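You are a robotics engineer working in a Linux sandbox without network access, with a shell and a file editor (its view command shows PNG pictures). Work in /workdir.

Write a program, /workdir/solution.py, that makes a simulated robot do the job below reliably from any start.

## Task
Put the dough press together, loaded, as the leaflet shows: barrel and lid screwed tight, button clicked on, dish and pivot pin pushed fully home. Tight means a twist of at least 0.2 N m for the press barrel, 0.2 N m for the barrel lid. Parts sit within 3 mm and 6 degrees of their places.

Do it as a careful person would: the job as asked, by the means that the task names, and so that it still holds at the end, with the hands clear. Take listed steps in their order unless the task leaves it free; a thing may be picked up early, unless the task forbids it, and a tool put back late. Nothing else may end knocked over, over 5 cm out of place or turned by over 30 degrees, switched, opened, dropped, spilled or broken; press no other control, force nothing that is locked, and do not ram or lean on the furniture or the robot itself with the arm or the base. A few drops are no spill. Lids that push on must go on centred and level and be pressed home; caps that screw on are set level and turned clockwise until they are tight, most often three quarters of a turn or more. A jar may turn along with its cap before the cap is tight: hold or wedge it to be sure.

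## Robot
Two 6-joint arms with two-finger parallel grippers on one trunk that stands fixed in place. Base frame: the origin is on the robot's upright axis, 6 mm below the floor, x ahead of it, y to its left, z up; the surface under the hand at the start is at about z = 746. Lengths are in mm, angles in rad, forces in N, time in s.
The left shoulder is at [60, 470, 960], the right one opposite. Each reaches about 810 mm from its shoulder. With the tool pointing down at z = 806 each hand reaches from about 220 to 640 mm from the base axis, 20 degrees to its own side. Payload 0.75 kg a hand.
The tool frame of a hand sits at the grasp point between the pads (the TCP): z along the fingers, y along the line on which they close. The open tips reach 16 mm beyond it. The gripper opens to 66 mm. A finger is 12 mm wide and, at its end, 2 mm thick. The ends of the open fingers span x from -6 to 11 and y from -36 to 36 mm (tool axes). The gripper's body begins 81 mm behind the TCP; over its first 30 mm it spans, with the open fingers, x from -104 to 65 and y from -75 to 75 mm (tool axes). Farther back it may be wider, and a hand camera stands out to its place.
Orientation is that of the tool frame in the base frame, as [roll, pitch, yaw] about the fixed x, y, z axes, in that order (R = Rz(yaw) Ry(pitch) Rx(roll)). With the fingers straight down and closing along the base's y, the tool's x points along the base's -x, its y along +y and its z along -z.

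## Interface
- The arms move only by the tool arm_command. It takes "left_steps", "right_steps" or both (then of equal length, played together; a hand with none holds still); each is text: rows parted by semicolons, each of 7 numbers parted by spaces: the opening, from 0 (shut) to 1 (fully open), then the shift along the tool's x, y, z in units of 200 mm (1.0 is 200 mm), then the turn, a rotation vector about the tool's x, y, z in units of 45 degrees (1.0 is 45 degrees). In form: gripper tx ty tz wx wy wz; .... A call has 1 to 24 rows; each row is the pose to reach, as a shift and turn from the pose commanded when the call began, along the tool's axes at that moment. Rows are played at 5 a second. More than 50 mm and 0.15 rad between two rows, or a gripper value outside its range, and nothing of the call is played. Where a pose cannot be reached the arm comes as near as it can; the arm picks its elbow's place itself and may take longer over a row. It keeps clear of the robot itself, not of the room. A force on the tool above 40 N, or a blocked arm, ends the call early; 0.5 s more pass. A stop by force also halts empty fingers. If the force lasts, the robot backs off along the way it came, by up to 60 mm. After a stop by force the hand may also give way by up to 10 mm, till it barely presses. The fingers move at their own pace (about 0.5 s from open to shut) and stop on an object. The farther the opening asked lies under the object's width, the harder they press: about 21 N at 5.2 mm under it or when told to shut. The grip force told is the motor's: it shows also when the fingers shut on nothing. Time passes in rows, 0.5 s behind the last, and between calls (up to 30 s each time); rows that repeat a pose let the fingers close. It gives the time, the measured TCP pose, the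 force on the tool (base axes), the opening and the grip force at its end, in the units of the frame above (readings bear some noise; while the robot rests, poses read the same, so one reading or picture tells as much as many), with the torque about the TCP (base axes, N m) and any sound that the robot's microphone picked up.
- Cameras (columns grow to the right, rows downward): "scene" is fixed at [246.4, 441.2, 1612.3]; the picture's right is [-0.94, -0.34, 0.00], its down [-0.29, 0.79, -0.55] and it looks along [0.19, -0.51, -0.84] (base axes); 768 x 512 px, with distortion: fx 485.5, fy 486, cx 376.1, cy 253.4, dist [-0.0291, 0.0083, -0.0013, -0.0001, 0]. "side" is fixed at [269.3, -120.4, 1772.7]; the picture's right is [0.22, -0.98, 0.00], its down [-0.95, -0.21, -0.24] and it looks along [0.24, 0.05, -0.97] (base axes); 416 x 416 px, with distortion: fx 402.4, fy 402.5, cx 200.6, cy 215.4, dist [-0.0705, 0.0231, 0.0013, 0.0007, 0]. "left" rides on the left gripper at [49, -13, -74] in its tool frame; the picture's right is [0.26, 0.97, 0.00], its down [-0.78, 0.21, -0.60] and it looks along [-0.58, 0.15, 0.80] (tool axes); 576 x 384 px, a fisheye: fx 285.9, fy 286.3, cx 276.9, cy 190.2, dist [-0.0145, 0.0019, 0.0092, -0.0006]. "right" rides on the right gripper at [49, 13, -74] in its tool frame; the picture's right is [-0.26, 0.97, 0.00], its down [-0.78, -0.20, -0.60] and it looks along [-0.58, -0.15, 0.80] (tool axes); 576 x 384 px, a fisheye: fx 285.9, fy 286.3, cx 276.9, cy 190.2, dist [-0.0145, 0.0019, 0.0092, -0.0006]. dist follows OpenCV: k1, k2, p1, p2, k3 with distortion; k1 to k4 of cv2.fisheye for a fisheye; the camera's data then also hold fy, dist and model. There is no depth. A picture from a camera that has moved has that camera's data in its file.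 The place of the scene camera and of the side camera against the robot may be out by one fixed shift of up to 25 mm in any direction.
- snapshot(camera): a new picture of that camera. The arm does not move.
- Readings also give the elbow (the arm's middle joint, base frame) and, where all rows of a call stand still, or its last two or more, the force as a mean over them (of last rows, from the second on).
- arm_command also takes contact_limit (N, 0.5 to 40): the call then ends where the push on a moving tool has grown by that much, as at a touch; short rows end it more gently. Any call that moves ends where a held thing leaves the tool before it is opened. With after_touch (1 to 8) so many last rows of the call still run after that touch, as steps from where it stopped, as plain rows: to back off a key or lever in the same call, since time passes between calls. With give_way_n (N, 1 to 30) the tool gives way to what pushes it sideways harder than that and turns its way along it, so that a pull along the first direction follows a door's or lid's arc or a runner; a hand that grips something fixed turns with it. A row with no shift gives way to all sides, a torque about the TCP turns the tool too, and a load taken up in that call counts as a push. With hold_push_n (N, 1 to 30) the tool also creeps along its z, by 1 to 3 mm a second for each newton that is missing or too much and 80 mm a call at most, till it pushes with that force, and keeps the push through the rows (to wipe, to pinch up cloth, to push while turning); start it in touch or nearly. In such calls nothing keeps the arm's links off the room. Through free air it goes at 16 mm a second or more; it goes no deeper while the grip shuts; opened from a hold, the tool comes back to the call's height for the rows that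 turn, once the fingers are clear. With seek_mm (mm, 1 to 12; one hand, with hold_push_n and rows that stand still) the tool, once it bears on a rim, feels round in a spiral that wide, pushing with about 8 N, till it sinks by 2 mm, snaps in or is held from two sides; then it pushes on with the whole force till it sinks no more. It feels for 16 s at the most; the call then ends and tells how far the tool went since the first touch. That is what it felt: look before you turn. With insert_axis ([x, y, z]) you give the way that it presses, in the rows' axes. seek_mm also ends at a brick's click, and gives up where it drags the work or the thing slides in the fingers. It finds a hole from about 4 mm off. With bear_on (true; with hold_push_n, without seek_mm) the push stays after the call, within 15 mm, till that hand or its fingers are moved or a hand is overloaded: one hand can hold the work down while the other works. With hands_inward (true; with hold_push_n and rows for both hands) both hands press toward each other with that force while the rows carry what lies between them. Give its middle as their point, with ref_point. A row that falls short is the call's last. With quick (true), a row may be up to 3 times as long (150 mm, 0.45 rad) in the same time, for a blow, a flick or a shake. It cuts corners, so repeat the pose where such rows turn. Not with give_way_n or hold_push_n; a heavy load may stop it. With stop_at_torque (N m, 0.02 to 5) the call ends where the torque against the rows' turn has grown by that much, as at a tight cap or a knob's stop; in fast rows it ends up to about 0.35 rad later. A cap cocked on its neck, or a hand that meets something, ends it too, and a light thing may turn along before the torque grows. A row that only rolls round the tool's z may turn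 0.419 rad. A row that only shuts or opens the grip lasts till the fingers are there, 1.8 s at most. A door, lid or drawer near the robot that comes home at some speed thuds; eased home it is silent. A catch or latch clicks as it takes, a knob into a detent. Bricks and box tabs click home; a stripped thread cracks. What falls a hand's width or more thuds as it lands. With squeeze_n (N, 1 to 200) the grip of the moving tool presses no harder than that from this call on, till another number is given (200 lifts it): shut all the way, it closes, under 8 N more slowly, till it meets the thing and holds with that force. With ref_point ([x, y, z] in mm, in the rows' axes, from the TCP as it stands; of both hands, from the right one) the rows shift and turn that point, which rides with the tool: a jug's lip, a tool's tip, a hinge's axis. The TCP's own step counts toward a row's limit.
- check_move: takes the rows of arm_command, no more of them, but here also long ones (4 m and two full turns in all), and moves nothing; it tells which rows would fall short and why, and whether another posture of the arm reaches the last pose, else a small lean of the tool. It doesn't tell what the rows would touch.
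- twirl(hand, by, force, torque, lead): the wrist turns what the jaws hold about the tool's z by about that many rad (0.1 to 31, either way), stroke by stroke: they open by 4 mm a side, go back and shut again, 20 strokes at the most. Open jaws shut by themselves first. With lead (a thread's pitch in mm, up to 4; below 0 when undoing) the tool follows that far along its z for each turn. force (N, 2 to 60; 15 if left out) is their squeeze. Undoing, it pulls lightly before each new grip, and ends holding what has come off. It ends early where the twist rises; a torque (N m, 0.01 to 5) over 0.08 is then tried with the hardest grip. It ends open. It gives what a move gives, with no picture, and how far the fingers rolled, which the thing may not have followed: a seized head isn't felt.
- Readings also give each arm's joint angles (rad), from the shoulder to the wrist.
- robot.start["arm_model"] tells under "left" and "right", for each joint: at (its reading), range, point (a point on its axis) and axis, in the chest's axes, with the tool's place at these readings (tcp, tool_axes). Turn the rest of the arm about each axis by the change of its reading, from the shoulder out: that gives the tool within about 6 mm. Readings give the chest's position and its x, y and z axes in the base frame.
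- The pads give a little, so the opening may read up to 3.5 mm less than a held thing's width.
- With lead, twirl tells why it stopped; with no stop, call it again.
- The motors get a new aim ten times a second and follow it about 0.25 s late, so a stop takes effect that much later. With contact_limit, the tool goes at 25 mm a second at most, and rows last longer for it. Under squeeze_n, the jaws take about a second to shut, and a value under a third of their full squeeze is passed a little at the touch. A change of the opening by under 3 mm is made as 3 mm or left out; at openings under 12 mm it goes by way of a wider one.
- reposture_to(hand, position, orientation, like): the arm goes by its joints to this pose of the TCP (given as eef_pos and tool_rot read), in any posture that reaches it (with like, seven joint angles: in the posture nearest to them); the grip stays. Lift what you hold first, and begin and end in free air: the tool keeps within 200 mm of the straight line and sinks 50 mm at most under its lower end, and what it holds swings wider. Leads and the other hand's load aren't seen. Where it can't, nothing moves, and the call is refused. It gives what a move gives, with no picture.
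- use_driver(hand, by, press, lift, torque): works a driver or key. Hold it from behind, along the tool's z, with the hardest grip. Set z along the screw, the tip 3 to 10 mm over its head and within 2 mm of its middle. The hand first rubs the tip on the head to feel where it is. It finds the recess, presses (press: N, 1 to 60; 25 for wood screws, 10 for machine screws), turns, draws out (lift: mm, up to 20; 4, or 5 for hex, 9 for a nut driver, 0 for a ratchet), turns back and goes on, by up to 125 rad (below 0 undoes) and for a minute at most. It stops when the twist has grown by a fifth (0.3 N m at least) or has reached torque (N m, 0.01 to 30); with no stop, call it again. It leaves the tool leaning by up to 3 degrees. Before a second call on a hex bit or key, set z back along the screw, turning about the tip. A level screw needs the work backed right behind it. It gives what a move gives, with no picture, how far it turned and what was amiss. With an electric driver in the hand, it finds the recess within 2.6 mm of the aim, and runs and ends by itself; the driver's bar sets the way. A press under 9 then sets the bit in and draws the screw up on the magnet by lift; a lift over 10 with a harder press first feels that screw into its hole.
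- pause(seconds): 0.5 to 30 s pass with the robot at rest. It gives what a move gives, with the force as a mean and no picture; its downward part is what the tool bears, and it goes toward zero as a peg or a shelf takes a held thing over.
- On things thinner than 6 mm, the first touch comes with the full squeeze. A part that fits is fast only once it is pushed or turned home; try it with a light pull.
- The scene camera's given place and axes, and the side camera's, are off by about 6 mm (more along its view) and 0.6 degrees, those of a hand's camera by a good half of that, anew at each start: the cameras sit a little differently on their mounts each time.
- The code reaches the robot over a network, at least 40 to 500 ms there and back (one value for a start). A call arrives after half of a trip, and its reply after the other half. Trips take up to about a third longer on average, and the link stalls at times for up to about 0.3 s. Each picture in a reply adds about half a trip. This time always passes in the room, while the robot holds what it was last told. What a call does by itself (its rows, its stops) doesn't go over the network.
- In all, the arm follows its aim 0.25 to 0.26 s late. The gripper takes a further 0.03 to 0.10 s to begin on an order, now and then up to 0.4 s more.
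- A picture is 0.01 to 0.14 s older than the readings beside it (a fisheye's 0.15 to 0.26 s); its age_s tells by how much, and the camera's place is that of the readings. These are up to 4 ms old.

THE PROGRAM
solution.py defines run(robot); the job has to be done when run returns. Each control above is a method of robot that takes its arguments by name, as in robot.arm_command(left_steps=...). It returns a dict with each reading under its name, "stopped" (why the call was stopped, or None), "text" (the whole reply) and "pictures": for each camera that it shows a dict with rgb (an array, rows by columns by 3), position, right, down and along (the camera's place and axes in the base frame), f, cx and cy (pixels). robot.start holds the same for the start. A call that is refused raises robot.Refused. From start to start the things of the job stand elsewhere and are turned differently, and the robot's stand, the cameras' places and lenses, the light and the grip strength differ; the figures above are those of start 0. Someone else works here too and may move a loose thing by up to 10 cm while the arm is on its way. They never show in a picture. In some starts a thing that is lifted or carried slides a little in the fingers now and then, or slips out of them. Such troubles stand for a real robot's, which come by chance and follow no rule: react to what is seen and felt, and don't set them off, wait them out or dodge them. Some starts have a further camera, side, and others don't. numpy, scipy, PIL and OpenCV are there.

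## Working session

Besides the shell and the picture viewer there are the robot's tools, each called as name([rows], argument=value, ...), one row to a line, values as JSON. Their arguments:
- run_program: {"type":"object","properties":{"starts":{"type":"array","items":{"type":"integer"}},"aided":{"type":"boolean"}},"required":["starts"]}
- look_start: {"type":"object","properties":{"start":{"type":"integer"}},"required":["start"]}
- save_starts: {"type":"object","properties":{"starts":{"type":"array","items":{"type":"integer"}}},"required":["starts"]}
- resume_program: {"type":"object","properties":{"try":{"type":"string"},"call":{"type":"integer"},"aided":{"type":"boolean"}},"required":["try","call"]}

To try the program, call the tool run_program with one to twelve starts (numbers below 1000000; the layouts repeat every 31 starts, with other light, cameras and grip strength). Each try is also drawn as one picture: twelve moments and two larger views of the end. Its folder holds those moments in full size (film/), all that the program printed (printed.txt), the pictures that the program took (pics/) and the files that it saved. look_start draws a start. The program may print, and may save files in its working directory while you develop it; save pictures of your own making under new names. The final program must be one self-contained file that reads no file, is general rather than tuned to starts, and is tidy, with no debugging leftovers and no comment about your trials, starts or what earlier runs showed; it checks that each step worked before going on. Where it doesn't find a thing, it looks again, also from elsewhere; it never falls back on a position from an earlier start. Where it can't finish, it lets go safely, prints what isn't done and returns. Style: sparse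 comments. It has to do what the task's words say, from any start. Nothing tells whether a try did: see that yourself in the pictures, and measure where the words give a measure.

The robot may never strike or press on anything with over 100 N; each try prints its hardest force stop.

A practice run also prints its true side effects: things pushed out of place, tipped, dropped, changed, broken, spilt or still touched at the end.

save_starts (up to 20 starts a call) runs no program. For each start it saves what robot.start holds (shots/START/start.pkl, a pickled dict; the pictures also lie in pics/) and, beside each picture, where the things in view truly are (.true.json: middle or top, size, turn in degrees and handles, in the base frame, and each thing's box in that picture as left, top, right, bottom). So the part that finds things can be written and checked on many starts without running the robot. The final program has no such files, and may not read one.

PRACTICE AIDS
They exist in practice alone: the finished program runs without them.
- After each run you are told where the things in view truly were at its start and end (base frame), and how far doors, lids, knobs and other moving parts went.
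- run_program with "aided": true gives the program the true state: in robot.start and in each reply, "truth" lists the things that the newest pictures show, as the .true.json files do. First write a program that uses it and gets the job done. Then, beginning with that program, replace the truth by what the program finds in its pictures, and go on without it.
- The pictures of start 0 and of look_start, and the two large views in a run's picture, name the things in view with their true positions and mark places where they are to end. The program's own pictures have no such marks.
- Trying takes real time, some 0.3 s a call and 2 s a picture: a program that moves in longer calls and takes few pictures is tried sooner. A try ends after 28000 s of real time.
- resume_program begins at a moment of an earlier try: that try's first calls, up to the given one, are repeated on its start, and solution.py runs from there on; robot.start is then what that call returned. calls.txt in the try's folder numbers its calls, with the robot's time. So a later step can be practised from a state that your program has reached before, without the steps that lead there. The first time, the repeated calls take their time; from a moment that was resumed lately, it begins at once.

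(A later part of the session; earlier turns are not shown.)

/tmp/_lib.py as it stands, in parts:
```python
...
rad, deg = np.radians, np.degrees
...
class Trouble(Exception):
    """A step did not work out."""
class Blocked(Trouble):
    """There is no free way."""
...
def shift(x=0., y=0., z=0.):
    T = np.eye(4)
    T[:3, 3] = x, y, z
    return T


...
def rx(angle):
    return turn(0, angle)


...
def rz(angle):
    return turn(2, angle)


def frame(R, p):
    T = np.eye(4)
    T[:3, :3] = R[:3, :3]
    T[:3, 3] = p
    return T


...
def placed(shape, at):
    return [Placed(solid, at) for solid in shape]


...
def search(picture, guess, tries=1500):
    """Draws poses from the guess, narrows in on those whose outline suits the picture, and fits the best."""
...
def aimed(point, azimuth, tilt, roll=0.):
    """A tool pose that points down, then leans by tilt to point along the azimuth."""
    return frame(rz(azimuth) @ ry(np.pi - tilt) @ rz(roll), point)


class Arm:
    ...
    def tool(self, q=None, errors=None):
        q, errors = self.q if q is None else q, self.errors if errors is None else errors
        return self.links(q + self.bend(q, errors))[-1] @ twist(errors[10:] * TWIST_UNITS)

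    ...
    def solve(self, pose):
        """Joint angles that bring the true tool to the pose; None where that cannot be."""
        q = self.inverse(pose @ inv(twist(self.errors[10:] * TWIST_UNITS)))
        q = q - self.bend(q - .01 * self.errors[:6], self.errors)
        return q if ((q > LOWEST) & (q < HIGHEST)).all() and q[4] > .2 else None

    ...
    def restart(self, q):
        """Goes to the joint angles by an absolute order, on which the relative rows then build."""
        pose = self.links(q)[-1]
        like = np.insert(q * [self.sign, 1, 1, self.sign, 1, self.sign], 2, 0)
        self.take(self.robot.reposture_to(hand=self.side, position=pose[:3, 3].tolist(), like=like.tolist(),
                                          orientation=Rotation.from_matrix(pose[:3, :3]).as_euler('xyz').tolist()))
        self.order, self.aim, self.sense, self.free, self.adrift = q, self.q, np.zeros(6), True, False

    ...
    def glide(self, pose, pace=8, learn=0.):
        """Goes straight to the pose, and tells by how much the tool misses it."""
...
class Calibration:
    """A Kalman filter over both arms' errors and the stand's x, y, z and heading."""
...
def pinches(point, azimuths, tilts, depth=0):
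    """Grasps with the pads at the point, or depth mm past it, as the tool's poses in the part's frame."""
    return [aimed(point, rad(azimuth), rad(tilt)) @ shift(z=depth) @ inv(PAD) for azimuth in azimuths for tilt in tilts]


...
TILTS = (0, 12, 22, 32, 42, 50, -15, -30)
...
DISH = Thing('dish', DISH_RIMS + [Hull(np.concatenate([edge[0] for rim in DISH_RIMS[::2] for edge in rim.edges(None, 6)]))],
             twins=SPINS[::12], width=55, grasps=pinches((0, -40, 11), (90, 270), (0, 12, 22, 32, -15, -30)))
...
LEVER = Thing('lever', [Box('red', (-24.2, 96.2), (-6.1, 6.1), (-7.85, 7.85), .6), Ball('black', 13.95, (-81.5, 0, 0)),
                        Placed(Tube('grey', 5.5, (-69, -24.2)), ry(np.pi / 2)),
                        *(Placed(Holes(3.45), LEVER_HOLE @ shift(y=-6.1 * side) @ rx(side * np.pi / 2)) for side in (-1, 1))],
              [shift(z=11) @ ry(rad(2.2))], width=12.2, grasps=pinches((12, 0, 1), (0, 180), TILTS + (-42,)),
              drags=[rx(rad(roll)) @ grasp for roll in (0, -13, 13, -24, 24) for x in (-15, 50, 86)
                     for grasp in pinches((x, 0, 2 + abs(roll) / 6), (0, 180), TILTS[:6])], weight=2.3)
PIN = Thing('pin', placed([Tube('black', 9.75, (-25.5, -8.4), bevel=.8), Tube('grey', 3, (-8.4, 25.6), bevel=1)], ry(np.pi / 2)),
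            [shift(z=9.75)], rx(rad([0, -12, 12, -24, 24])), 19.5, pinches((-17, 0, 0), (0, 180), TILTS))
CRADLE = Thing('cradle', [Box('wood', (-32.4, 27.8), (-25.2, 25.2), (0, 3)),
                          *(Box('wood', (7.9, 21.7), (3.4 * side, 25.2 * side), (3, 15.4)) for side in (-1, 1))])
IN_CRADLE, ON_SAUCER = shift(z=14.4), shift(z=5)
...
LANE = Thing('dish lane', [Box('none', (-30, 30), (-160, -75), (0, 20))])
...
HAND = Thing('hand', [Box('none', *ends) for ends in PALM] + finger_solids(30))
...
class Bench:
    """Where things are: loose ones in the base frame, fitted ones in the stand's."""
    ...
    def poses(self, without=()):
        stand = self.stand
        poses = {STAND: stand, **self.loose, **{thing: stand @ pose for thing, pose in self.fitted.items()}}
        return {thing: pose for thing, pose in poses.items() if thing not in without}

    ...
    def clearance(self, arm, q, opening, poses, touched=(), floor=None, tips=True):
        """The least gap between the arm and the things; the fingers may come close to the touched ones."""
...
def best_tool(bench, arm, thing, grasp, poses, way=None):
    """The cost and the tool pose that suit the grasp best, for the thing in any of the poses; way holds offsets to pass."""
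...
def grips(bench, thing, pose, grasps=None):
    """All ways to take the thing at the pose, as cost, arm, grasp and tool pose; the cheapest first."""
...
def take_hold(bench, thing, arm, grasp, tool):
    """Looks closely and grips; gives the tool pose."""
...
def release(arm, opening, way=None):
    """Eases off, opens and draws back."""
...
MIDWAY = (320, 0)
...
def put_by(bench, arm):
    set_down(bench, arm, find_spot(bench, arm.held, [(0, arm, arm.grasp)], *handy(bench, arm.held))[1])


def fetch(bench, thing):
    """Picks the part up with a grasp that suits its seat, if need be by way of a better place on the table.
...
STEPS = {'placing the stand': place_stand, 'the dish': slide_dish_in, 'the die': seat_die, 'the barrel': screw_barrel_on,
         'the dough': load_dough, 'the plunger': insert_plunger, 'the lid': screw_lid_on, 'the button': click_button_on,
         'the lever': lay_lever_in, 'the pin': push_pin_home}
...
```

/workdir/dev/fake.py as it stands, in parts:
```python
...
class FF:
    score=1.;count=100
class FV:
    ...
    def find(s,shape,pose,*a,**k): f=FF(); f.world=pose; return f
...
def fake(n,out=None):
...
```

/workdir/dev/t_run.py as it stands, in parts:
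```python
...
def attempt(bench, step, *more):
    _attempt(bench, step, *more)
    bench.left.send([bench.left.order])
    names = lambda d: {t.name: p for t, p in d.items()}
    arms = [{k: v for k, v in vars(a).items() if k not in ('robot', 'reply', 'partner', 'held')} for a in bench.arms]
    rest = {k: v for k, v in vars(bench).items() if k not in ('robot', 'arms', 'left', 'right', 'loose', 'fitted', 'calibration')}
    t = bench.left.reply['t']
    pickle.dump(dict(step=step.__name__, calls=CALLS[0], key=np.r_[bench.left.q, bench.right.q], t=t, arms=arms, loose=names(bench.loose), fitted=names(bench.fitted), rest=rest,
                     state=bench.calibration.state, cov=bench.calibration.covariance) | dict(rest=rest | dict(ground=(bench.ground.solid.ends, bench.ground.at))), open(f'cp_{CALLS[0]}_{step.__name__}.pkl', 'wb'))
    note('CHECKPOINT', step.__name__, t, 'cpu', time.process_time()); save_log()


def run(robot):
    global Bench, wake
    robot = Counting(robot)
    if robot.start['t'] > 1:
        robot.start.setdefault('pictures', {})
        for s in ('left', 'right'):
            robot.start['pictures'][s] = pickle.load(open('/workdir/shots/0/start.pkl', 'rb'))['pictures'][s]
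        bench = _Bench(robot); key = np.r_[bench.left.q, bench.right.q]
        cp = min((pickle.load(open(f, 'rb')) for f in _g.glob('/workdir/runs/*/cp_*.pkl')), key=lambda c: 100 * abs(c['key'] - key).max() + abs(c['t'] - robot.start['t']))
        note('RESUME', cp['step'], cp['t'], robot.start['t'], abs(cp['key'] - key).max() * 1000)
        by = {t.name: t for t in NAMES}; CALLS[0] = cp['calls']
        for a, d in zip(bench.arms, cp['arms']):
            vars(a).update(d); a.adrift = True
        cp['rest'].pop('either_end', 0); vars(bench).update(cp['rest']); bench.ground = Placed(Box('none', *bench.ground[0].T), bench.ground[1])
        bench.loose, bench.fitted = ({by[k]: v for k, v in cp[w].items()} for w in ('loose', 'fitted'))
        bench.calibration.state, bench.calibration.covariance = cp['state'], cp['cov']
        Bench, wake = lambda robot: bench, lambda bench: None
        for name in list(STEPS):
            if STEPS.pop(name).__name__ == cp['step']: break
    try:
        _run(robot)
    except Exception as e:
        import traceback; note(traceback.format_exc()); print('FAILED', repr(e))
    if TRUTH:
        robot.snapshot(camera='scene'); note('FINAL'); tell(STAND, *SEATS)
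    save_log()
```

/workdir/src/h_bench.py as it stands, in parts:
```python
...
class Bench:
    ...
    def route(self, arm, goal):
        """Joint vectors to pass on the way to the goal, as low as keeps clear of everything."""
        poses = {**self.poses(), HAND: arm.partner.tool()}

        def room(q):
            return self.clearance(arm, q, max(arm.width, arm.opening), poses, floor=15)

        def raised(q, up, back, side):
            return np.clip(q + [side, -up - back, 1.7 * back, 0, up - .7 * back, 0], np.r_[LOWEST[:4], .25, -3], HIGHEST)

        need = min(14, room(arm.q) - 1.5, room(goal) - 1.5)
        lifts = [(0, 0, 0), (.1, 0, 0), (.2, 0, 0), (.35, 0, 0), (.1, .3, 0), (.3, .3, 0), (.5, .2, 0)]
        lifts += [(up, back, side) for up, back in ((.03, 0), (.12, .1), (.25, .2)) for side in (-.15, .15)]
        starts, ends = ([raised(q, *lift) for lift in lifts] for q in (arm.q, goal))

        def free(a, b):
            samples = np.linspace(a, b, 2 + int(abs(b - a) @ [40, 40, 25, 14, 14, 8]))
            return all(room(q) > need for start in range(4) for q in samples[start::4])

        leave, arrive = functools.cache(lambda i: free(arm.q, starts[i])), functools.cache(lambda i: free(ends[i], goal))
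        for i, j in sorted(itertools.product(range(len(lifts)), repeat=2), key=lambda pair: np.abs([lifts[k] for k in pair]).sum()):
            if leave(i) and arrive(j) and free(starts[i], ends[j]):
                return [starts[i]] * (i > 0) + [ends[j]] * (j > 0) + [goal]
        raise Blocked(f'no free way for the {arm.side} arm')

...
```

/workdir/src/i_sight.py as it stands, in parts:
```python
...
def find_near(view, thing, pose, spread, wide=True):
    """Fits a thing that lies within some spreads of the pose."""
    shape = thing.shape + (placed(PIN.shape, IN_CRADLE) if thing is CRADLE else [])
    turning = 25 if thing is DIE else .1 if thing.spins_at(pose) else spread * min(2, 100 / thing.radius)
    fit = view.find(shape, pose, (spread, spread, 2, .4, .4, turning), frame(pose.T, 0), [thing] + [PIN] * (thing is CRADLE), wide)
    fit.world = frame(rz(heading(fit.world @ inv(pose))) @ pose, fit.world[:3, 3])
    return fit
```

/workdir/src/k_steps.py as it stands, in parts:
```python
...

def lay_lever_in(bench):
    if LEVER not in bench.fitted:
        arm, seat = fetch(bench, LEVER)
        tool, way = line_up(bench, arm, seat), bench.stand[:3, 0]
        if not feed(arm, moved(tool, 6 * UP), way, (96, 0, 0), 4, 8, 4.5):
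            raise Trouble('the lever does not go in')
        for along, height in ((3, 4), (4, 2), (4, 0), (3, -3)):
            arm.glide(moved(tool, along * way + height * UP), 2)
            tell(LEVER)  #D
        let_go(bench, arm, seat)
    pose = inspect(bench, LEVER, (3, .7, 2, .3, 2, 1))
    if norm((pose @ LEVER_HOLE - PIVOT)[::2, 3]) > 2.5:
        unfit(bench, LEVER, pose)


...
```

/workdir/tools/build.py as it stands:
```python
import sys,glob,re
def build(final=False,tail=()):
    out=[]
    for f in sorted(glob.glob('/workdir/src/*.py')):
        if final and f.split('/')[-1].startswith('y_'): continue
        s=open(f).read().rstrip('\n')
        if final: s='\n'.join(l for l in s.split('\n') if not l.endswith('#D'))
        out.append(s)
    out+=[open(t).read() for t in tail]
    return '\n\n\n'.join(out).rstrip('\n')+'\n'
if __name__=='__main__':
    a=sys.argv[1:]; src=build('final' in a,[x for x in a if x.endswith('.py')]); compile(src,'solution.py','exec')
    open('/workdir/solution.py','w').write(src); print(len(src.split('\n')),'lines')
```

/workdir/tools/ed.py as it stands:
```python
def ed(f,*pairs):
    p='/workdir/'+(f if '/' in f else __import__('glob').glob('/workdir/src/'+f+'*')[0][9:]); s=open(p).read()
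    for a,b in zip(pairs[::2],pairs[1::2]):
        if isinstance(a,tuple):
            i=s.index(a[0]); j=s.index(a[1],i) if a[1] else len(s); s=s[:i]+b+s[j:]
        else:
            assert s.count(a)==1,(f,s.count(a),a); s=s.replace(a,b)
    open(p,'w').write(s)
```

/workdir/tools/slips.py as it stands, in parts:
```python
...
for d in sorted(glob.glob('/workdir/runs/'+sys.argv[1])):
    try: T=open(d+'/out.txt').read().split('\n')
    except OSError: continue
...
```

```bash
cat /tmp/bash_jobs.1000/f5a93eb1014e/stdout /tmp/bash_jobs.1000/f5a93eb1014e/stderr
```

```text
2270 lines
60 no free way for the left arm @lay_lever_in>fetch>pick>take_hold>travel>route 9+16s sim 540 [ 370  105 -127] T ~lid . dis(l-0 0.0) die(l-22 0.3) bar(l45 0.7) ~bar bar(l-125 1.0) dou(l-0 0.1) plu(l-12 0.1) lid(l-32 0.5) but(l-32 0.4) ~lev lev(l15 0.2)
7 ok 7+16s sim 751 [410  45 -53] T ~bar ~lid . dis(l-0 0.1) die(l15 0.3) bar(l45 0.7) ~bar bar(l-135 0.7) dou(l-12 0.1) plu(r-22 0.3) lid(l-32 0.4) but(l-42 0.7) <lev ~lev lev(l-42 1.7) pin(r-12 0.2)
20 ok 9+15s sim 797 [428  83 -31] T ~bar ~plu ~but S ~die . dis(l15 0.4) die(l15 0.3) bar(l-135 0.7) ~bar bar(l55 1.1) dou(l-22 0.2) plu(r-32 0.5) lid(r-42 0.7) but(r-32 0.6) ~lev lev(l30 0.7) pin(r-32 0.3)
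14+20s 10+15s 5+18s 5+15s 5+18s 11+14s 7+15s 7+16s 23+14s 6+14s 7+13s 6+12s 12+19s 7+22s 9+16s 10+18s 6+15s 6+31s 5+19s 14+17s 9+15s 7+15s 14+14s 7+14s 6+12s 8+14s 13+15s 4+13s 22+13s 19+13s 19+15s 19+15s 9+15s 5+17s 5+15s 4+16s 16+16s 7+16s 6+15s 21+13s 15+17s 7+14s 5+12s 10+15s 6+23s 8+15s 12+18s 8+15s 8+18s 5+18s 13+16s 10+13s 7+14s 18+16s 4+14s 3+17s 8+14s 12+14s 5+16s 20+14s free 52+13s 272
```

```bash
cd /workdir && cat > dev/r60.py <<'E'
import sys; sys.path.insert(0,'/workdir/dev')
from fake import *
b=fake(60)
for a in b.arms: a.restart(a.solve(aimed((340,-440*a.sign,1060),0,0)))
_r=Bench.route
def route(s,arm,goal):
    try: return _r(s,arm,goal)
    except Blocked:
        P={**s.poses(),HAND:arm.partner.tool()}
        print(arm.q,goal,arm.tool(goal)[:3,3],arm.tool(goal)[:3,2])
        for up,back,side in [(0,0,0),(.03,0,0),(.06,0,0),(.1,0,0),(.2,0,0),(.35,0,0),(.03,0,.07),(.03,0,-.07),(.03,0,-.15),(.12,.1,-.15)]:
            q=goal+[side,-up-back,1.7*back,0,up-.7*back,0]
            print(up,back,side,{t.name:round(s.clearance(arm,q,66,{t:p},floor=15)) for t,p in P.items() if s.clearance(arm,q,66,{t:p},floor=15)<20})
        raise
Bench.route=route
for s in STEPS.values(): s(b)
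E
python3 dev/r60.py 2>&1 | grep -v "^  " | cut -c1-200
```

```text
[-0.1  -0.19  2.09  0.02  1.05 -0.11] [-1.14  1.04  0.74  0.21  1.28  1.95] [346.08 -60.   804.47] [ 0.22  0.   -0.98]
0 0 0 {'stand': 11}
0.03 0 0 {'stand': 11}
0.06 0 0 {'stand': 8}
0.1 0 0 {'stand': 7}
0.2 0 0 {'stand': 15}
0.35 0 0 {}
0.03 0 0.07 {'stand': -3}
0.03 0 -0.07 {}
0.03 0 -0.15 {}
0.12 0.1 -0.15 {}
Traceback (most recent call last):
L.Blocked: no free way for the left arm
```

```bash
cd /workdir && python3 - <<'E'
import sys; sys.path.insert(0,'tools')
from ed import ed
ed('h_bench',"((.03, 0), (.12, .1), (.25, .2)) for side","((.03, 0), (.12, .1), (.25, .2), (.45, .05)) for side")
ed('i_sight',("    shape = thing.shape + (placed(PIN","    turning"),"""    shapes = {CRADLE: [CRADLE.shape + placed(PIN.shape, IN_CRADLE)], LEVER: [LEVER.shape, placed(LEVER.shape, rx(np.pi / 2))]}
""","""    fit = view.find(shape, pose, (spread, spread, 2, .4, .4, turning), frame(pose.T, 0), [thing] + [PIN] * (thing is CRADLE), wide)
""","""    fit = max((view.find(shape, pose, (spread, spread, 2, .4, .4, turning), frame(pose.T, 0), [thing] + [PIN] * (thing is CRADLE), wide)
               for shape in shapes.get(thing, [thing.shape])), key=lambda fit: fit.merit)
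""")
ed('k_steps',"def lay_lever_in(bench):\n    if LEVER not in bench.fitted:\n        arm, seat = fetch(bench, LEVER)\n",'''def roll_lever_over(bench):
    """Stands the lever on a narrow face by twisting its round rod."""
    pose, rods = bench.loose[LEVER], pinches((-46, 0, 0), (0, 180), TILTS[:4], -2)
    cost, roll, arm, grasp, tool = min(
        ((cost + best_tool(bench, arm, LEVER, grasp, [pose @ roll @ roll])[0], roll, arm, grasp, tool) for roll in rx(rad([-34, 34]))
         for cost, arm, grasp, tool in grips(bench, LEVER, pose, [roll.T @ rod for rod in rods])), key=first, default=[np.inf] * 5)
    if cost == np.inf:
        raise Blocked('the lever cannot be rolled over')
    take_hold(bench, LEVER, arm, grasp, tool)
    for turn in (roll, roll @ roll):
        arm.glide(shift(z=3) @ bench.loose[LEVER] @ turn @ grasp)
    release(arm, 24)


def fetch_lever(bench):
    for _ in range(3):
        arm, seat = fetch(bench, LEVER)
        if arm.width < LEVER.width + 1.3:
            return arm, seat
        put_by(bench, arm)
        roll_lever_over(bench)
    raise Trouble('the lever lies on its side')


def lay_lever_in(bench):
    if LEVER not in bench.fitted:
        arm, seat = fetch_lever(bench)
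''')
E
python3 tools/build.py dev/t_run.py && python3 dev/plan_all.py 60 | cut -c1-100
cat > dev/roll.py <<'E'
import sys; sys.path.insert(0,'/workdir/dev')
from fake import *
b=fake(9); b.calibration=Calibration(b.arms,shift(390,600,735)); b.loose={}
L.take_hold=lambda *a:1/0
for x,y in ((350,0),(350,-100),(350,-200),(450,-150),(450,-250),(550,-200)):
    row=''
    for yaw in range(0,360,30):
        b.loose[LEVER]=shift(x,y,735)@rz(rad(yaw))@LEVER.rests[0]
        try: roll_lever_over(b)
        except Blocked: row+='.'
        except ZeroDivisionError: row+='#'
    print(x,y,row)
E
python3 dev/roll.py
```

```text
2295 lines
350 0 .####...####
350 -100 #####.#####.
350 -200 ############
450 -150 ####...##...
450 -250 ####.#####.#
550 -200 ###....#....Traceback (most recent call last):
  File "/workdir/dev/plan_all.py", line 27, in <module>
    if len(A)==1: I=[one(A[0])]
                     ~~~^^^^^^
  File "/workdir/dev/plan_all.py", line 19, in one
    s(b)
    ~^^^
  File "/tmp/_lib.py", line 2078, in place_stand
    set_aside(bench, thing, zones, pose[:2, 3])
    ~~~~~~~~~^^^^^^^^^^^^^^^^^^^^^^^^^^^^^^^^^^
  File "/tmp/_lib.py", line 1511, in set_aside
    pick(bench, thing, arm, grasp, tool)
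    ~~~~^^^^^^^^^^^^^^^^^^^^^^^^^^^^^^^^
  File "/tmp/_lib.py", line 1418, in pick
    tool = take_hold(bench, thing, arm, grasp, tool)
  File "/tmp/_lib.py", line 1369, in take_hold
    fit = find_near(View(bench, arm), thing, planned, 6)
  File "/tmp/_lib.py", line 1137, in find_near
    fit = max((view.find(shape, pose, (spread, spread, 2, .4, .4, turning), frame(pose.T, 0), [thing] + [PIN] * (thing is CRADLE), wide)
               for shape in shapes.get(thing, [thing.shape])), key=lambda fit: fit.merit)
  File "/tmp/_lib.py", line 1138, in <lambda>
    for shape in shapes.get(thing, [thing.shape])), key=lambda fit: fit.merit)
                                                                    ^^^^^^^^^
AttributeError: 'FF' object has no attribute 'merit'
```

```bash
cd /workdir && sed -i 's/score=1.;count=100/score=merit=1.;count=100/' dev/fake.py && python3 - <<'E'
import sys; sys.path.insert(0,'tools')
from ed import ed
ed('h_bench',"        self.viewpoints = itertools.cycle([(0, 0), (-30, -30), (20, 50), (-50, 70), (40, -60)])\n","        self.whims, self.whim = itertools.cycle([(0, 0), (-30, -30), (20, 50), (-50, 70), (40, -60)]), (0, 0)\n",
'''    """Where things are: loose ones in the base frame, fitted ones in the stand's."""''','''    """Where things are: loose ones in the base frame, fitted ones in the stand's.

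    The whim shifts viewpoints and parking spots, so that a new attempt differs from the last.
    """''')
ed('ia_surv',"    views, (ahead, aside) = [], next(bench.viewpoints)\n","    views, bench.whim = [], next(bench.whims)\n","np.array([x + ahead, -arm.sign * (y + aside), bench.table])","np.array([x + bench.whim[0], -arm.sign * (y + bench.whim[1]), bench.table])")
ed('k_steps',"(DISH not in bench.fitted), MIDWAY, lambda *grip: 2 * (seated(*grip)[0] - least) if least < np.inf else 0","(DISH not in bench.fitted), MIDWAY + bench.whim, onward",
"    return [(LANE, bench.stand)] * (DISH","    onward = (lambda *grip: 2 * (seated(*grip)[0] - least)) if least < np.inf else None\n    return [(LANE, bench.stand)] * (DISH","MIDWAY = (320, 0)","MIDWAY = np.array([320, 0])")
E
python3 tools/build.py dev/t_run.py && python3 dev/plan_all.py 60 9 | cut -c1-100
cat > tools/sum.py <<'E'
"""sum.py GLOB : key lines of runs"""
import sys,glob,re
for d in sorted(glob.glob('/workdir/runs/'+sys.argv[1])):
    t=open(d+'/out.txt').read(); out=[]; fin=False
    for l in t.split('\n'):
        w=l.split(); fin|='FINAL' in l
        l=re.sub(r' +',' ',l).replace('[ ','[').replace(' ]',']')
        if 'TROUBLE' in l: out.append('\n  !'+re.sub(r"TROUBLE \w+\(|; the commanded pose is now the measured one|the (left|right) arm stopped: ",'',l)[:170]+'\n  ')
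        elif 'CHECKPOINT' in l: out.append('%s@%s'%(w[2].split('_')[1][:3],w[0]))
        elif 'TIGHTEN' in l: v=re.search(r'\[(.*)\]',l)[1].split(); out.append('T'+v[-1])
        elif 'JAB' in l: out.append('J'+w[2])
        elif 'ASIDE' in l: out.append('~'+w[2][:3])
        elif 'DRAW' in l: out.append('<'+w[2][:3])
        elif ' feed ' in l and not re.search(r'\[-?0\. -?0\. -?0\.\]$',l): out.append('c')
        elif 'SEEN' in l and w[2] in ('lever','pin','dish'): out.append('%s%s'%(w[2][:3],re.sub(r'(\.\d)\d',r'\1',re.search(r'\[.*?\]',l)[0])))
        elif 'Traceback' in l: out.append(t[t.index('Traceback'):][-700:])
        elif fin and 'TRUE' in l and w[2]!='stand': out.append(('\n  =' if w[2]=='dish' else '')+re.sub(r'\.(?=[ \]])','',l.split('TRUE ')[1]).replace(' yaw ','y').replace(' tilt ','t'))
    print(d.split('/')[-1],re.sub(r'(c )+',lambda m:'c%d '%(len(m[0])//2),' '.join(out)))
E
```

```text
2299 lines
9 ok 6+14s sim 650 [368 -24 -98] S S . dis(l-0 0.1) die(l-22 0.3) <bar bar(l45 0.8) ~bar bar(l-135 0
60 ok 9+18s sim 646 [ 370  105 -127] T ~lid . dis(l-0 0.0) die(l-22 0.3) bar(l45 0.7) ~bar bar(l-125
```

run_program(starts=[9,7,4], aided=true)

```text
start 9: the program ran to its end; ended at 203 s after 97 calls; force stops 0; side effects: none; picture: runs/041_start9/film.png
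truly, at the start (base frame, mm): dough press stand middle [381.0, 22.0, 851.0], turned 172.0 degrees; catch dish middle [409.0, 331.0, 757.0], turned -169.0 degrees; noodle die middle [599.0, 169.0, 755.0], turned 66.0 degrees; dough roll middle [591.0, 318.0, 773.0], turned -84.0 degrees; plunger middle [356.0, 188.0, 777.0], turned -16.0 degrees; press lever middle [595.0, -128.0, 759.0], turned -120.0 degrees; pivot pin middle [478.0, -204.0, 762.0], turned -111.0 degrees; press barrel middle [633.0, 43.0, 777.0], turned 106.0 degrees; barrel lid middle [328.0, -188.0, 758.0], turned -174.0 degrees; thrust button middle [439.0, 185.0, 756.0], turned -92.0 degrees; pin cradle middle [475.0, -204.0, 756.0], turned -110.0 degrees
truly, at the end (base frame, mm): dough press stand middle [362.0, -46.0, 851.0], turned -101.0 degrees; catch dish middle [409.0, 331.0, 757.0], turned -169.0 degrees; noodle die middle [599.0, 169.0, 755.0], turned 66.0 degrees; dough roll middle [591.0, 318.0, 773.0], turned -84.0 degrees; plunger middle [356.0, 188.0, 777.0], turned -16.0 degrees; press lever middle [595.0, -128.0, 759.0], turned -120.0 degrees; pivot pin middle [478.0, -204.0, 762.0], turned -112.0 degrees; press barrel middle [633.0, 43.0, 777.0], turned 106.0 degrees; barrel lid middle [328.0, -188.0, 758.0], turned -174.0 degrees; thrust button middle [439.0, 185.0, 756.0], turned -92.0 degrees; folded teal t-shirt middle [484.0, 580.0, 778.0]; folded grey t-shirt middle [478.0, 574.0, 758.0]; dough saucer middle [591.0, 318.0, 755.0], turned -84.0 degrees; pin cradle middle [475.0, -204.0, 756.0], turned -110.0 degrees
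FAILED PicklingError("Can't pickle <class '<run_path>.Picture'>: import of module '<run_path>' failed")

start 7: the program ran to its end; ended at 204 s after 112 calls; force stops 0; side effects: none; picture: runs/041_start7/film.png
truly, at the start (base frame, mm): dough press stand middle [534.0, 44.0, 840.0], turned -85.0 degrees; catch dish middle [593.0, 223.0, 745.0], turned 78.0 degrees; noodle die middle [433.0, 396.0, 744.0], turned 160.0 degrees; dough roll middle [538.0, 339.0, 762.0], turned -104.0 degrees; plunger middle [392.0, -204.0, 765.0], turned 142.0 degrees; press lever middle [665.0, -58.0, 748.0], turned -100.0 degrees; pivot pin middle [499.0, -113.0, 751.0], turned -122.0 degrees; press barrel middle [385.0, 115.0, 765.0], turned -130.0 degrees; barrel lid middle [376.0, -79.0, 746.0], turned -21.0 degrees; thrust button middle [667.0, 115.0, 745.0], turned -60.0 degrees; pin cradle middle [496.0, -112.0, 745.0], turned -121.0 degrees; dough saucer middle [538.0, 339.0, 743.0], turned -104.0 degrees
truly, at the end (base frame, mm): dough press stand middle [432.0, 19.0, 840.0], turned -63.0 degrees; catch dish middle [593.0, 223.0, 745.0], turned 78.0 degrees; noodle die middle [433.0, 396.0, 744.0], turned 160.0 degrees; dough roll middle [538.0, 339.0, 762.0], turned -104.0 degrees; plunger middle [392.0, -204.0, 765.0], turned 142.0 degrees; press lever middle [665.0, -58.0, 748.0], turned -100.0 degrees; pivot pin middle [499.0, -113.0, 751.0], turned -122.0 degrees; press barrel middle [388.0, 174.0, 765.0], turned -60.0 degrees; barrel lid middle [353.0, -124.0, 746.0], turned -35.0 degrees; thrust button middle [667.0, 115.0, 745.0], turned -60.0 degrees; dough saucer middle [538.0, 339.0, 743.0], turned -104.0 degrees; folded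 teal t-shirt middle [564.0, 581.0, 766.0]; folded grey t-shirt middle [558.0, 575.0, 746.0]; pin cradle middle [496.0, -112.0, 745.0], turned -121.0 degrees
FAILED PicklingError("Can't pickle <class '<run_path>.Picture'>: import of module '<run_path>' failed")

start 4: the program ran to its end; ended at 214 s after 112 calls; force stops 0; side effects: none; picture: runs/041_start4/film.png
truly, at the start (base frame, mm): dough press stand middle [474.0, 119.0, 835.0], turned -156.0 degrees; catch dish middle [423.0, 331.0, 740.0], turned 158.0 degrees; noodle die middle [318.0, 210.0, 739.0], turned 140.0 degrees; dough roll middle [557.0, 281.0, 757.0], turned -96.0 degrees; plunger middle [332.0, -106.0, 760.0], turned 17.0 degrees; press lever middle [610.0, -126.0, 743.0], turned -89.0 degrees; pivot pin middle [327.0, -196.0, 746.0], turned -101.0 degrees; press barrel middle [648.0, 35.0, 761.0], turned -93.0 degrees; barrel lid middle [464.0, -76.0, 741.0], turned 65.0 degrees; thrust button middle [377.0, -46.0, 740.0], turned 82.0 degrees; pin cradle middle [324.0, -197.0, 740.0], turned -100.0 degrees; dough saucer middle [557.0, 281.0, 738.0], turned -96.0 degrees
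truly, at the end (base frame, mm): dough press stand middle [393.0, 36.0, 835.0], turned -107.0 degrees; catch dish middle [423.0, 331.0, 740.0], turned 158.0 degrees; noodle die middle [318.0, 210.0, 739.0], turned 140.0 degrees; dough roll middle [557.0, 281.0, 757.0], turned -96.0 degrees; plunger middle [332.0, -106.0, 760.0], turned 17.0 degrees; press lever middle [610.0, -126.0, 743.0], turned -89.0 degrees; pivot pin middle [327.0, -196.0, 746.0], turned -101.0 degrees; press barrel middle [648.0, 35.0, 761.0], turned -93.0 degrees; barrel lid middle [462.0, -121.0, 741.0], turned 64.0 degrees; thrust button middle [401.0, -90.0, 740.0], turned 37.0 degrees; folded teal t-shirt middle [560.0, 522.0, 761.0]; folded grey t-shirt middle [554.0, 517.0, 741.0]; dough saucer middle [557.0, 281.0, 738.0], turned -96.0 degrees; pin cradle middle [324.0, -197.0, 740.0], turned -100.0 degrees
FAILED PicklingError("Can't pickle <class '<run_path>.Picture'>: import of module '<run_path>' failed")
```

```bash
cd /workdir && python3 tools/sum.py '041*'
```

```text
041_start4 ~lid ~but klingError: Can't pickle <class '<run_path>.Picture'>: import of module '<run_path>' failed

112 FINAL
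112 TRUE stand [404.36  56.05 732.  ] -107.00 tilt 0
112 TRUE dish [-268.4  -62.6    8. ] yaw -95 tilt 0 [ 0. 17.]
112 TRUE die [-122.  -127.6    7. ] yaw -113 tilt 0 [ 0. 14.]
112 TRUE barrel [-51.1 239.2  29. ] yaw 14 tilt 90 [ 0. 57.]
112 TRUE dough [-259.7   80.2   25. ] yaw 11 tilt 0 [ 5. 45.]
112 TRUE plunger [176.1 -21.8  28. ] yaw 124 tilt 0 [ 0. 57.]
112 TRUE lid [152.5 106.9   9. ] yaw 171 tilt 0 [ 0. 19.]
112 TRUE button [140.7  39.5   8. ] yaw 144 tilt 0 [ 0. 16.]
112 TRUE lever [114.  249.9  11. ] yaw 18 tilt 2 [-6. 28.]
112 TRUE pin [263.7  -0.3  14. ] yaw 6 tilt 90 [ 2. 25.]
 
  =dish [-268.4 -62.6 8]y-95t0 [0 17] die [-122 -127.6 7]y-113t0 [0 14] barrel [-51.1 239.2 29]y14t90 [0 57] dough [-259.7 80.2 25]y11t0 [5 45] plunger [176.1 -21.8 28]y124t0 [0 57] lid [152.5 106.9 9]y171t0 [0 19] button [140.7 39.5 8]y144t0 [0 16] lever [114 249.9 11]y18t2 [-6 28] pin [263.7 -0.3 14]y6t90 [2 25]
041_start7 ~bar ~lid ngError: Can't pickle <class '<run_path>.Picture'>: import of module '<run_path>' failed

112 FINAL
112 TRUE stand [426.24  41.32 737.  ] -63.00 tilt 0
112 TRUE dish [-86.2 231.1   8. ] yaw 141 tilt 0 [ 0. 17.]
112 TRUE die [-313.  167.    7.] yaw -137 tilt 0 [ 0. 14.]
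112 TRUE barrel [-135.6   26.2   28. ] yaw 3 tilt 90 [-3. 60.]
112 TRUE dough [-214.5  234.7   25. ] yaw -41 tilt 0 [ 5. 45.]
112 TRUE plunger [ 203.  -141.9   28. ] yaw -155 tilt 0 [ 0. 57.]
112 TRUE lid [ 114.  -140.3    9. ] yaw 28 tilt 0 [ 0. 19.]
112 TRUE button [ 43.7 248.    8. ] yaw 3 tilt 0 [ 0. 16.]
112 TRUE lever [196.9 167.6  11. ] yaw -37 tilt 2 [-6. 28.]
112 TRUE pin [170.5  -5.2  14. ] yaw -59 tilt 90 [ 2. 25.]
 
  =dish [-86.2 231.1 8]y141t0 [0 17] die [-313 167 7]y-137t0 [0 14] barrel [-135.6 26.2 28]y3t90 [-3 60] dough [-214.5 234.7 25]y-41t0 [5 45] plunger [203 -141.9 28]y-155t0 [0 57] lid [114 -140.3 9]y28t0 [0 19] button [43.7 248 8]y3t0 [0 16] lever [196.9 167.6 11]y-37t2 [-6 28] pin [170.5 -5.2 14]y-59t90 [2 25]
041_start9 cklingError: Can't pickle <class '<run_path>.Picture'>: import of module '<run_path>' failed

97 FINAL
97 TRUE stand [371.2  -24.87 748.  ] -101.00 tilt 0
97 TRUE dish [-356.5  -30.8    9. ] yaw -68 tilt 0 [ 0. 17.]
97 TRUE die [-233.8  186.6    7. ] yaw 167 tilt 0 [ 0. 15.]
97 TRUE barrel [-116.6  244.    29. ] yaw -153 tilt 90 [ 0. 58.]
97 TRUE dough [-378.5  150.3   25. ] yaw 17 tilt 0 [ 5. 45.]
97 TRUE plunger [-206.1  -55.5   29. ] yaw 85 tilt 0 [ 0. 57.]
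97 TRUE lid [168.4 -11.3  10. ] yaw -73 tilt 0 [ 0. 19.]
97 TRUE button [-218.9   26.5    8. ] yaw 9 tilt 0 [ 0. 17.]
97 TRUE lever [ 58.5 239.4  11. ] yaw -19 tilt 2 [-6. 29.]
97 TRUE pin [155.5 139.   14. ] yaw -11 tilt 89 [ 2. 27.]
 
  =dish [-356.5 -30.8 9]y-68t0 [0 17] die [-233.8 186.6 7]y167t0 [0 15] barrel [-116.6 244 29]y-153t90 [0 58] dough [-378.5 150.3 25]y17t0 [5 45] plunger [-206.1 -55.5 29]y85t0 [0 57] lid [168.4 -11.3 10]y-73t0 [0 19] button [-218.9 26.5 8]y9t0 [0 17] lever [58.5 239.4 11]y-19t2 [-6 29] pin [155.5 139 14]y-11t89 [2 27]
```

```bash
cd /workdir && sed -i "s/('robot', 'reply', 'partner', 'held')/('robot', 'reply', 'partner', 'held', 'picture')/" dev/t_run.py && sed -i "s/out.append(t\[t.index('Traceback'):\]\[-700:\])/out.append(t[t.index('Traceback'):].split('\\\\n\\\\n')[0][-500:]); break/" tools/sum.py && python3 tools/build.py dev/t_run.py && python3 tools/sum.py 041_start9
```

```text
2299 lines
041_start9 ench.calibration.state, cov=bench.calibration.covariance) | dict(rest=rest | dict(ground=(bench.ground.solid.ends, bench.ground.at))), open(f'cp_{CALLS[0]}_{step.__name__}.pkl', 'wb'))
                     ^^^^^^^^^^^^^^^^^^^^^^^^^^^^^^^^^^^^^^^^^^^^^^^^^^^^^^^^^^^^^^^^^^^^^^^^^^^^^^^^^^^^^^^^^^^^^^^^^^^^^^^^^^^^^^^^^^^^^^^^^^^^^^^^^^^^^^^^^^^^^^^^^^^^^^^^^^^^^^^^^^^^^^^^^^^^^^^^^^^^^^^^^^^^^^^
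_pickle.PicklingError: Can't pickle <class '<run_path>.Picture'>: import of module '<run_path>' failed
```

run_program(starts=[9,7,4], aided=true)

```text
start 9: the program ran to its end; ended at 1018 s after 528 calls; force stops 0; side effects: none; picture: runs/042_start9/film.png
truly, at the start (base frame, mm): dough press stand middle [381.0, 22.0, 851.0], turned 172.0 degrees; catch dish middle [409.0, 331.0, 757.0], turned -169.0 degrees; noodle die middle [599.0, 169.0, 755.0], turned 66.0 degrees; dough roll middle [591.0, 318.0, 773.0], turned -84.0 degrees; plunger middle [356.0, 188.0, 777.0], turned -16.0 degrees; press lever middle [595.0, -128.0, 759.0], turned -120.0 degrees; pivot pin middle [478.0, -204.0, 762.0], turned -111.0 degrees; press barrel middle [633.0, 43.0, 777.0], turned 106.0 degrees; barrel lid middle [328.0, -188.0, 758.0], turned -174.0 degrees; thrust button middle [439.0, 185.0, 756.0], turned -92.0 degrees; pin cradle middle [475.0, -204.0, 756.0], turned -110.0 degrees
truly, at the end (base frame, mm): dough press stand middle [362.0, -41.0, 851.0], turned -101.0 degrees; catch dish middle [350.0, -17.0, 772.0], turned -101.0 degrees; noodle die middle [372.0, -21.0, 820.0], turned 49.0 degrees; dough roll middle [374.0, -22.0, 847.0], turned -164.0 degrees; plunger middle [372.0, -20.0, 895.0], turned 15.0 degrees; press lever middle [376.0, -5.0, 940.0], turned -101.0 degrees; pivot pin middle [353.0, -89.0, 941.0], turned -101.0 degrees; press barrel middle [372.0, -20.0, 849.0], turned 73.0 degrees; barrel lid middle [372.0, -20.0, 890.0], turned 135.0 degrees; thrust button middle [372.0, -20.0, 924.0], turned -75.0 degrees; pink tray middle [408.0, -512.0, 763.0], turned -89.0 degrees; folded teal t-shirt middle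 [484.0, 580.0, 778.0]; folded grey t-shirt middle [478.0, 574.0, 758.0]; blue tiffin tin middle [604.0, -413.0, 769.0], turned 1.0 degrees; pin cradle middle [475.0, -204.0, 756.0], turned -110.0 degrees; dough saucer middle [591.0, 318.0, 755.0], turned -84.0 degrees

start 7: the program ran to its end; ended at 1092 s after 619 calls; force stops 0; side effects: none; picture: runs/042_start7/film.png
truly, at the start (base frame, mm): dough press stand middle [534.0, 44.0, 840.0], turned -85.0 degrees; catch dish middle [593.0, 223.0, 745.0], turned 78.0 degrees; noodle die middle [433.0, 396.0, 744.0], turned 160.0 degrees; dough roll middle [538.0, 339.0, 762.0], turned -104.0 degrees; plunger middle [392.0, -204.0, 765.0], turned 142.0 degrees; press lever middle [665.0, -58.0, 748.0], turned -100.0 degrees; pivot pin middle [499.0, -113.0, 751.0], turned -122.0 degrees; press barrel middle [385.0, 115.0, 765.0], turned -130.0 degrees; barrel lid middle [376.0, -79.0, 746.0], turned -21.0 degrees; thrust button middle [667.0, 115.0, 745.0], turned -60.0 degrees; pin cradle middle [496.0, -112.0, 745.0], turned -121.0 degrees; dough saucer middle [538.0, 339.0, 743.0], turned -104.0 degrees
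truly, at the end (base frame, mm): dough press stand middle [432.0, 21.0, 840.0], turned -63.0 degrees; catch dish middle [407.0, 34.0, 760.0], turned 117.0 degrees; noodle die middle [427.0, 43.0, 809.0], turned -136.0 degrees; dough roll middle [426.0, 42.0, 836.0], turned -151.0 degrees; plunger middle [426.0, 43.0, 888.0], turned 65.0 degrees; press lever middle [665.0, -58.0, 748.0], turned -100.0 degrees; pivot pin middle [499.0, -113.0, 751.0], turned -122.0 degrees; press barrel middle [426.0, 43.0, 837.0], turned 66.0 degrees; barrel lid middle [426.0, 43.0, 879.0], turned -8.0 degrees; thrust button middle [694.0, 63.0, 745.0], turned -54.0 degrees; pink tray middle [427.0, -505.0, 752.0], turned -92.0 degrees; dough saucer middle [538.0, 340.0, 743.0], turned -104.0 degrees; folded teal t-shirt middle [564.0, 581.0, 766.0]; folded grey t-shirt middle [558.0, 575.0, 746.0]; blue tiffin tin middle [629.0, -417.0, 758.0], turned -2.0 degrees; tiffin lid middle [623.0, -577.0, 751.0], turned -92.0 degrees
Gave up because the button is out of reach. Not done: the button, the lever, the pin.

start 4: the program ran to its end; ended at 755 s after 449 calls; force stops 0; side effects: press barrel on the floor; picture: runs/042_start4/film.png
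truly, at the start (base frame, mm): dough press stand middle [474.0, 119.0, 835.0], turned -156.0 degrees; catch dish middle [423.0, 331.0, 740.0], turned 158.0 degrees; noodle die middle [318.0, 210.0, 739.0], turned 140.0 degrees; dough roll middle [557.0, 281.0, 757.0], turned -96.0 degrees; plunger middle [332.0, -106.0, 760.0], turned 17.0 degrees; press lever middle [610.0, -126.0, 743.0], turned -89.0 degrees; pivot pin middle [327.0, -196.0, 746.0], turned -101.0 degrees; press barrel middle [648.0, 35.0, 761.0], turned -93.0 degrees; barrel lid middle [464.0, -76.0, 741.0], turned 65.0 degrees; thrust button middle [377.0, -46.0, 740.0], turned 82.0 degrees; pin cradle middle [324.0, -197.0, 740.0], turned -100.0 degrees; dough saucer middle [557.0, 281.0, 738.0], turned -96.0 degrees
truly, at the end (base frame, mm): dough press stand middle [394.0, 37.0, 835.0], turned -106.0 degrees; catch dish middle [384.0, 62.0, 755.0], turned 74.0 degrees; noodle die middle [404.0, 57.0, 804.0], turned -106.0 degrees; dough roll middle [557.0, 281.0, 757.0], turned -96.0 degrees; plunger middle [332.0, -106.0, 760.0], turned 17.0 degrees; press lever middle [610.0, -126.0, 743.0], turned -89.0 degrees; pivot pin middle [327.0, -196.0, 746.0], turned -101.0 degrees; press barrel middle [384.0, 379.0, 21.0], turned -151.0 degrees; barrel lid middle [461.0, -122.0, 741.0], turned 65.0 degrees; thrust button middle [402.0, -88.0, 740.0], turned 37.0 degrees; folded teal t-shirt middle [560.0, 522.0, 761.0]; folded grey t-shirt middle [554.0, 517.0, 741.0]; pink tray middle [339.0, -550.0, 747.0], turned -96.0 degrees; dough saucer middle [557.0, 281.0, 738.0], turned -96.0 degrees; blue tiffin tin middle [547.0, -478.0, 753.0], turned -6.0 degrees; tiffin lid middle [529.0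, -637.0, 746.0], turned -96.0 degrees
Gave up because the barrel is not to be seen. Not done: the barrel, the dough, the plunger, the lid, the button, the lever, the pin.
```

```bash
cd /workdir && python3 tools/sum.py '042*'
```

```text
042_start4 ~lid ~but sta@111 dis[0.9 -0.5 0.7] dis@145 die@167 <bar 
  !187 'stopped in row 9 (left hand): the held thing left the tool') screw_barrel_on>line_up>travel>follow>send
   
  !238 'the barrel is not to be seen') take_stock>look_around>locate
   
  !290 'the barrel is not to be seen') take_stock>look_around>locate
   
  !342 'the barrel is not to be seen') take_stock>look_around>locate
   
  !394 'the barrel is not to be seen') take_stock>look_around>locate
   
  !446 'the barrel is not to be seen') take_stock>look_around>locate
   
  =dish [1.2 -21.5 23]y-180t0 [15 32] die [0.5 -0.9 72]y0t0 [65 79] barrel [-303.5 -108.9 -711]y-45t90 [-745 -678] dough [-257 84.4 25]y10t0 [5 45] plunger [177 -25.2 28]y123t0 [0 57] lid [156.9 103.2 9]y171t0 [0 19] button [140.5 37.1 8]y143t0 [0 16] lever [119.6 247.6 11]y17t2 [-6 28] pin [264.9 -5.2 14]y5t90 [2 25]
042_start7 ~bar ~lid sta@111 dis[-0.2 -0.1 0.7] dis@146 die@170 T0.42 bar@269 dou@296 plu@330 T0.38 lid@436 
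  !439 'the button is not where it was') click_button_on>lower>fetch>pick>take_hold
   
  !475 'the button is out of reach') click_button_on>lower>fetch>draw_nearer
   
  !511 'the button is out of reach') click_button_on>lower>fetch>draw_nearer
   
  !547 'the button is out of reach') click_button_on>lower>fetch>draw_nearer
   
  !579 'the button is out of reach') click_button_on>lower>fetch>draw_nearer
   
  !615 'the button is out of reach') click_button_on>lower>fetch>draw_nearer
   
  =dish [-0.4 -21.4 23]y-180t0 [15 32] die [0.6 0.5 72]y-73t0 [65 79] barrel [0.2 -0.4 100]y129t0 [62 138] dough [1.1 -0.8 99]y-88t0 [79 119] plunger [0.2 -0.4 151]y128t1 [122 180] lid [0.2 -0.4 142]y55t0 [132 151] button [104 247.5 8]y9t0 [0 16] lever [198.7 166.7 11]y-37t2 [-6 28] pin [172.3 -6.1 14]y-59t90 [2 25]
042_start9 sta@96 dis[1.4 -0.1 1.0] dis@130 die@152 <bar T0.36 bar@258 dou@287 plu@316 T0.39 lid@419 J22 but@450 lev[-0.0 -0.2 -0.7] lev@482 pin[0.1 0.0 -0.1] pin@526 
  =dish [1.2 -21.4 24]y0t0 [15 32] die [1 1 72]y150t0 [65 80] barrel [-0 0.8 101]y174t0 [63 139] dough [1.6 3.2 99]y-63t0 [79 119] plunger [-0 0.8 147]y116t0 [118 176] lid [-0 0.8 142]y-124t0 [133 152] button [-0 0.8 176]y26t0 [167 184] lever [-15.5 1.9 192]y0t1 [176 208] pin [71.3 -4.7 193]y0t89 [181 206]
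```

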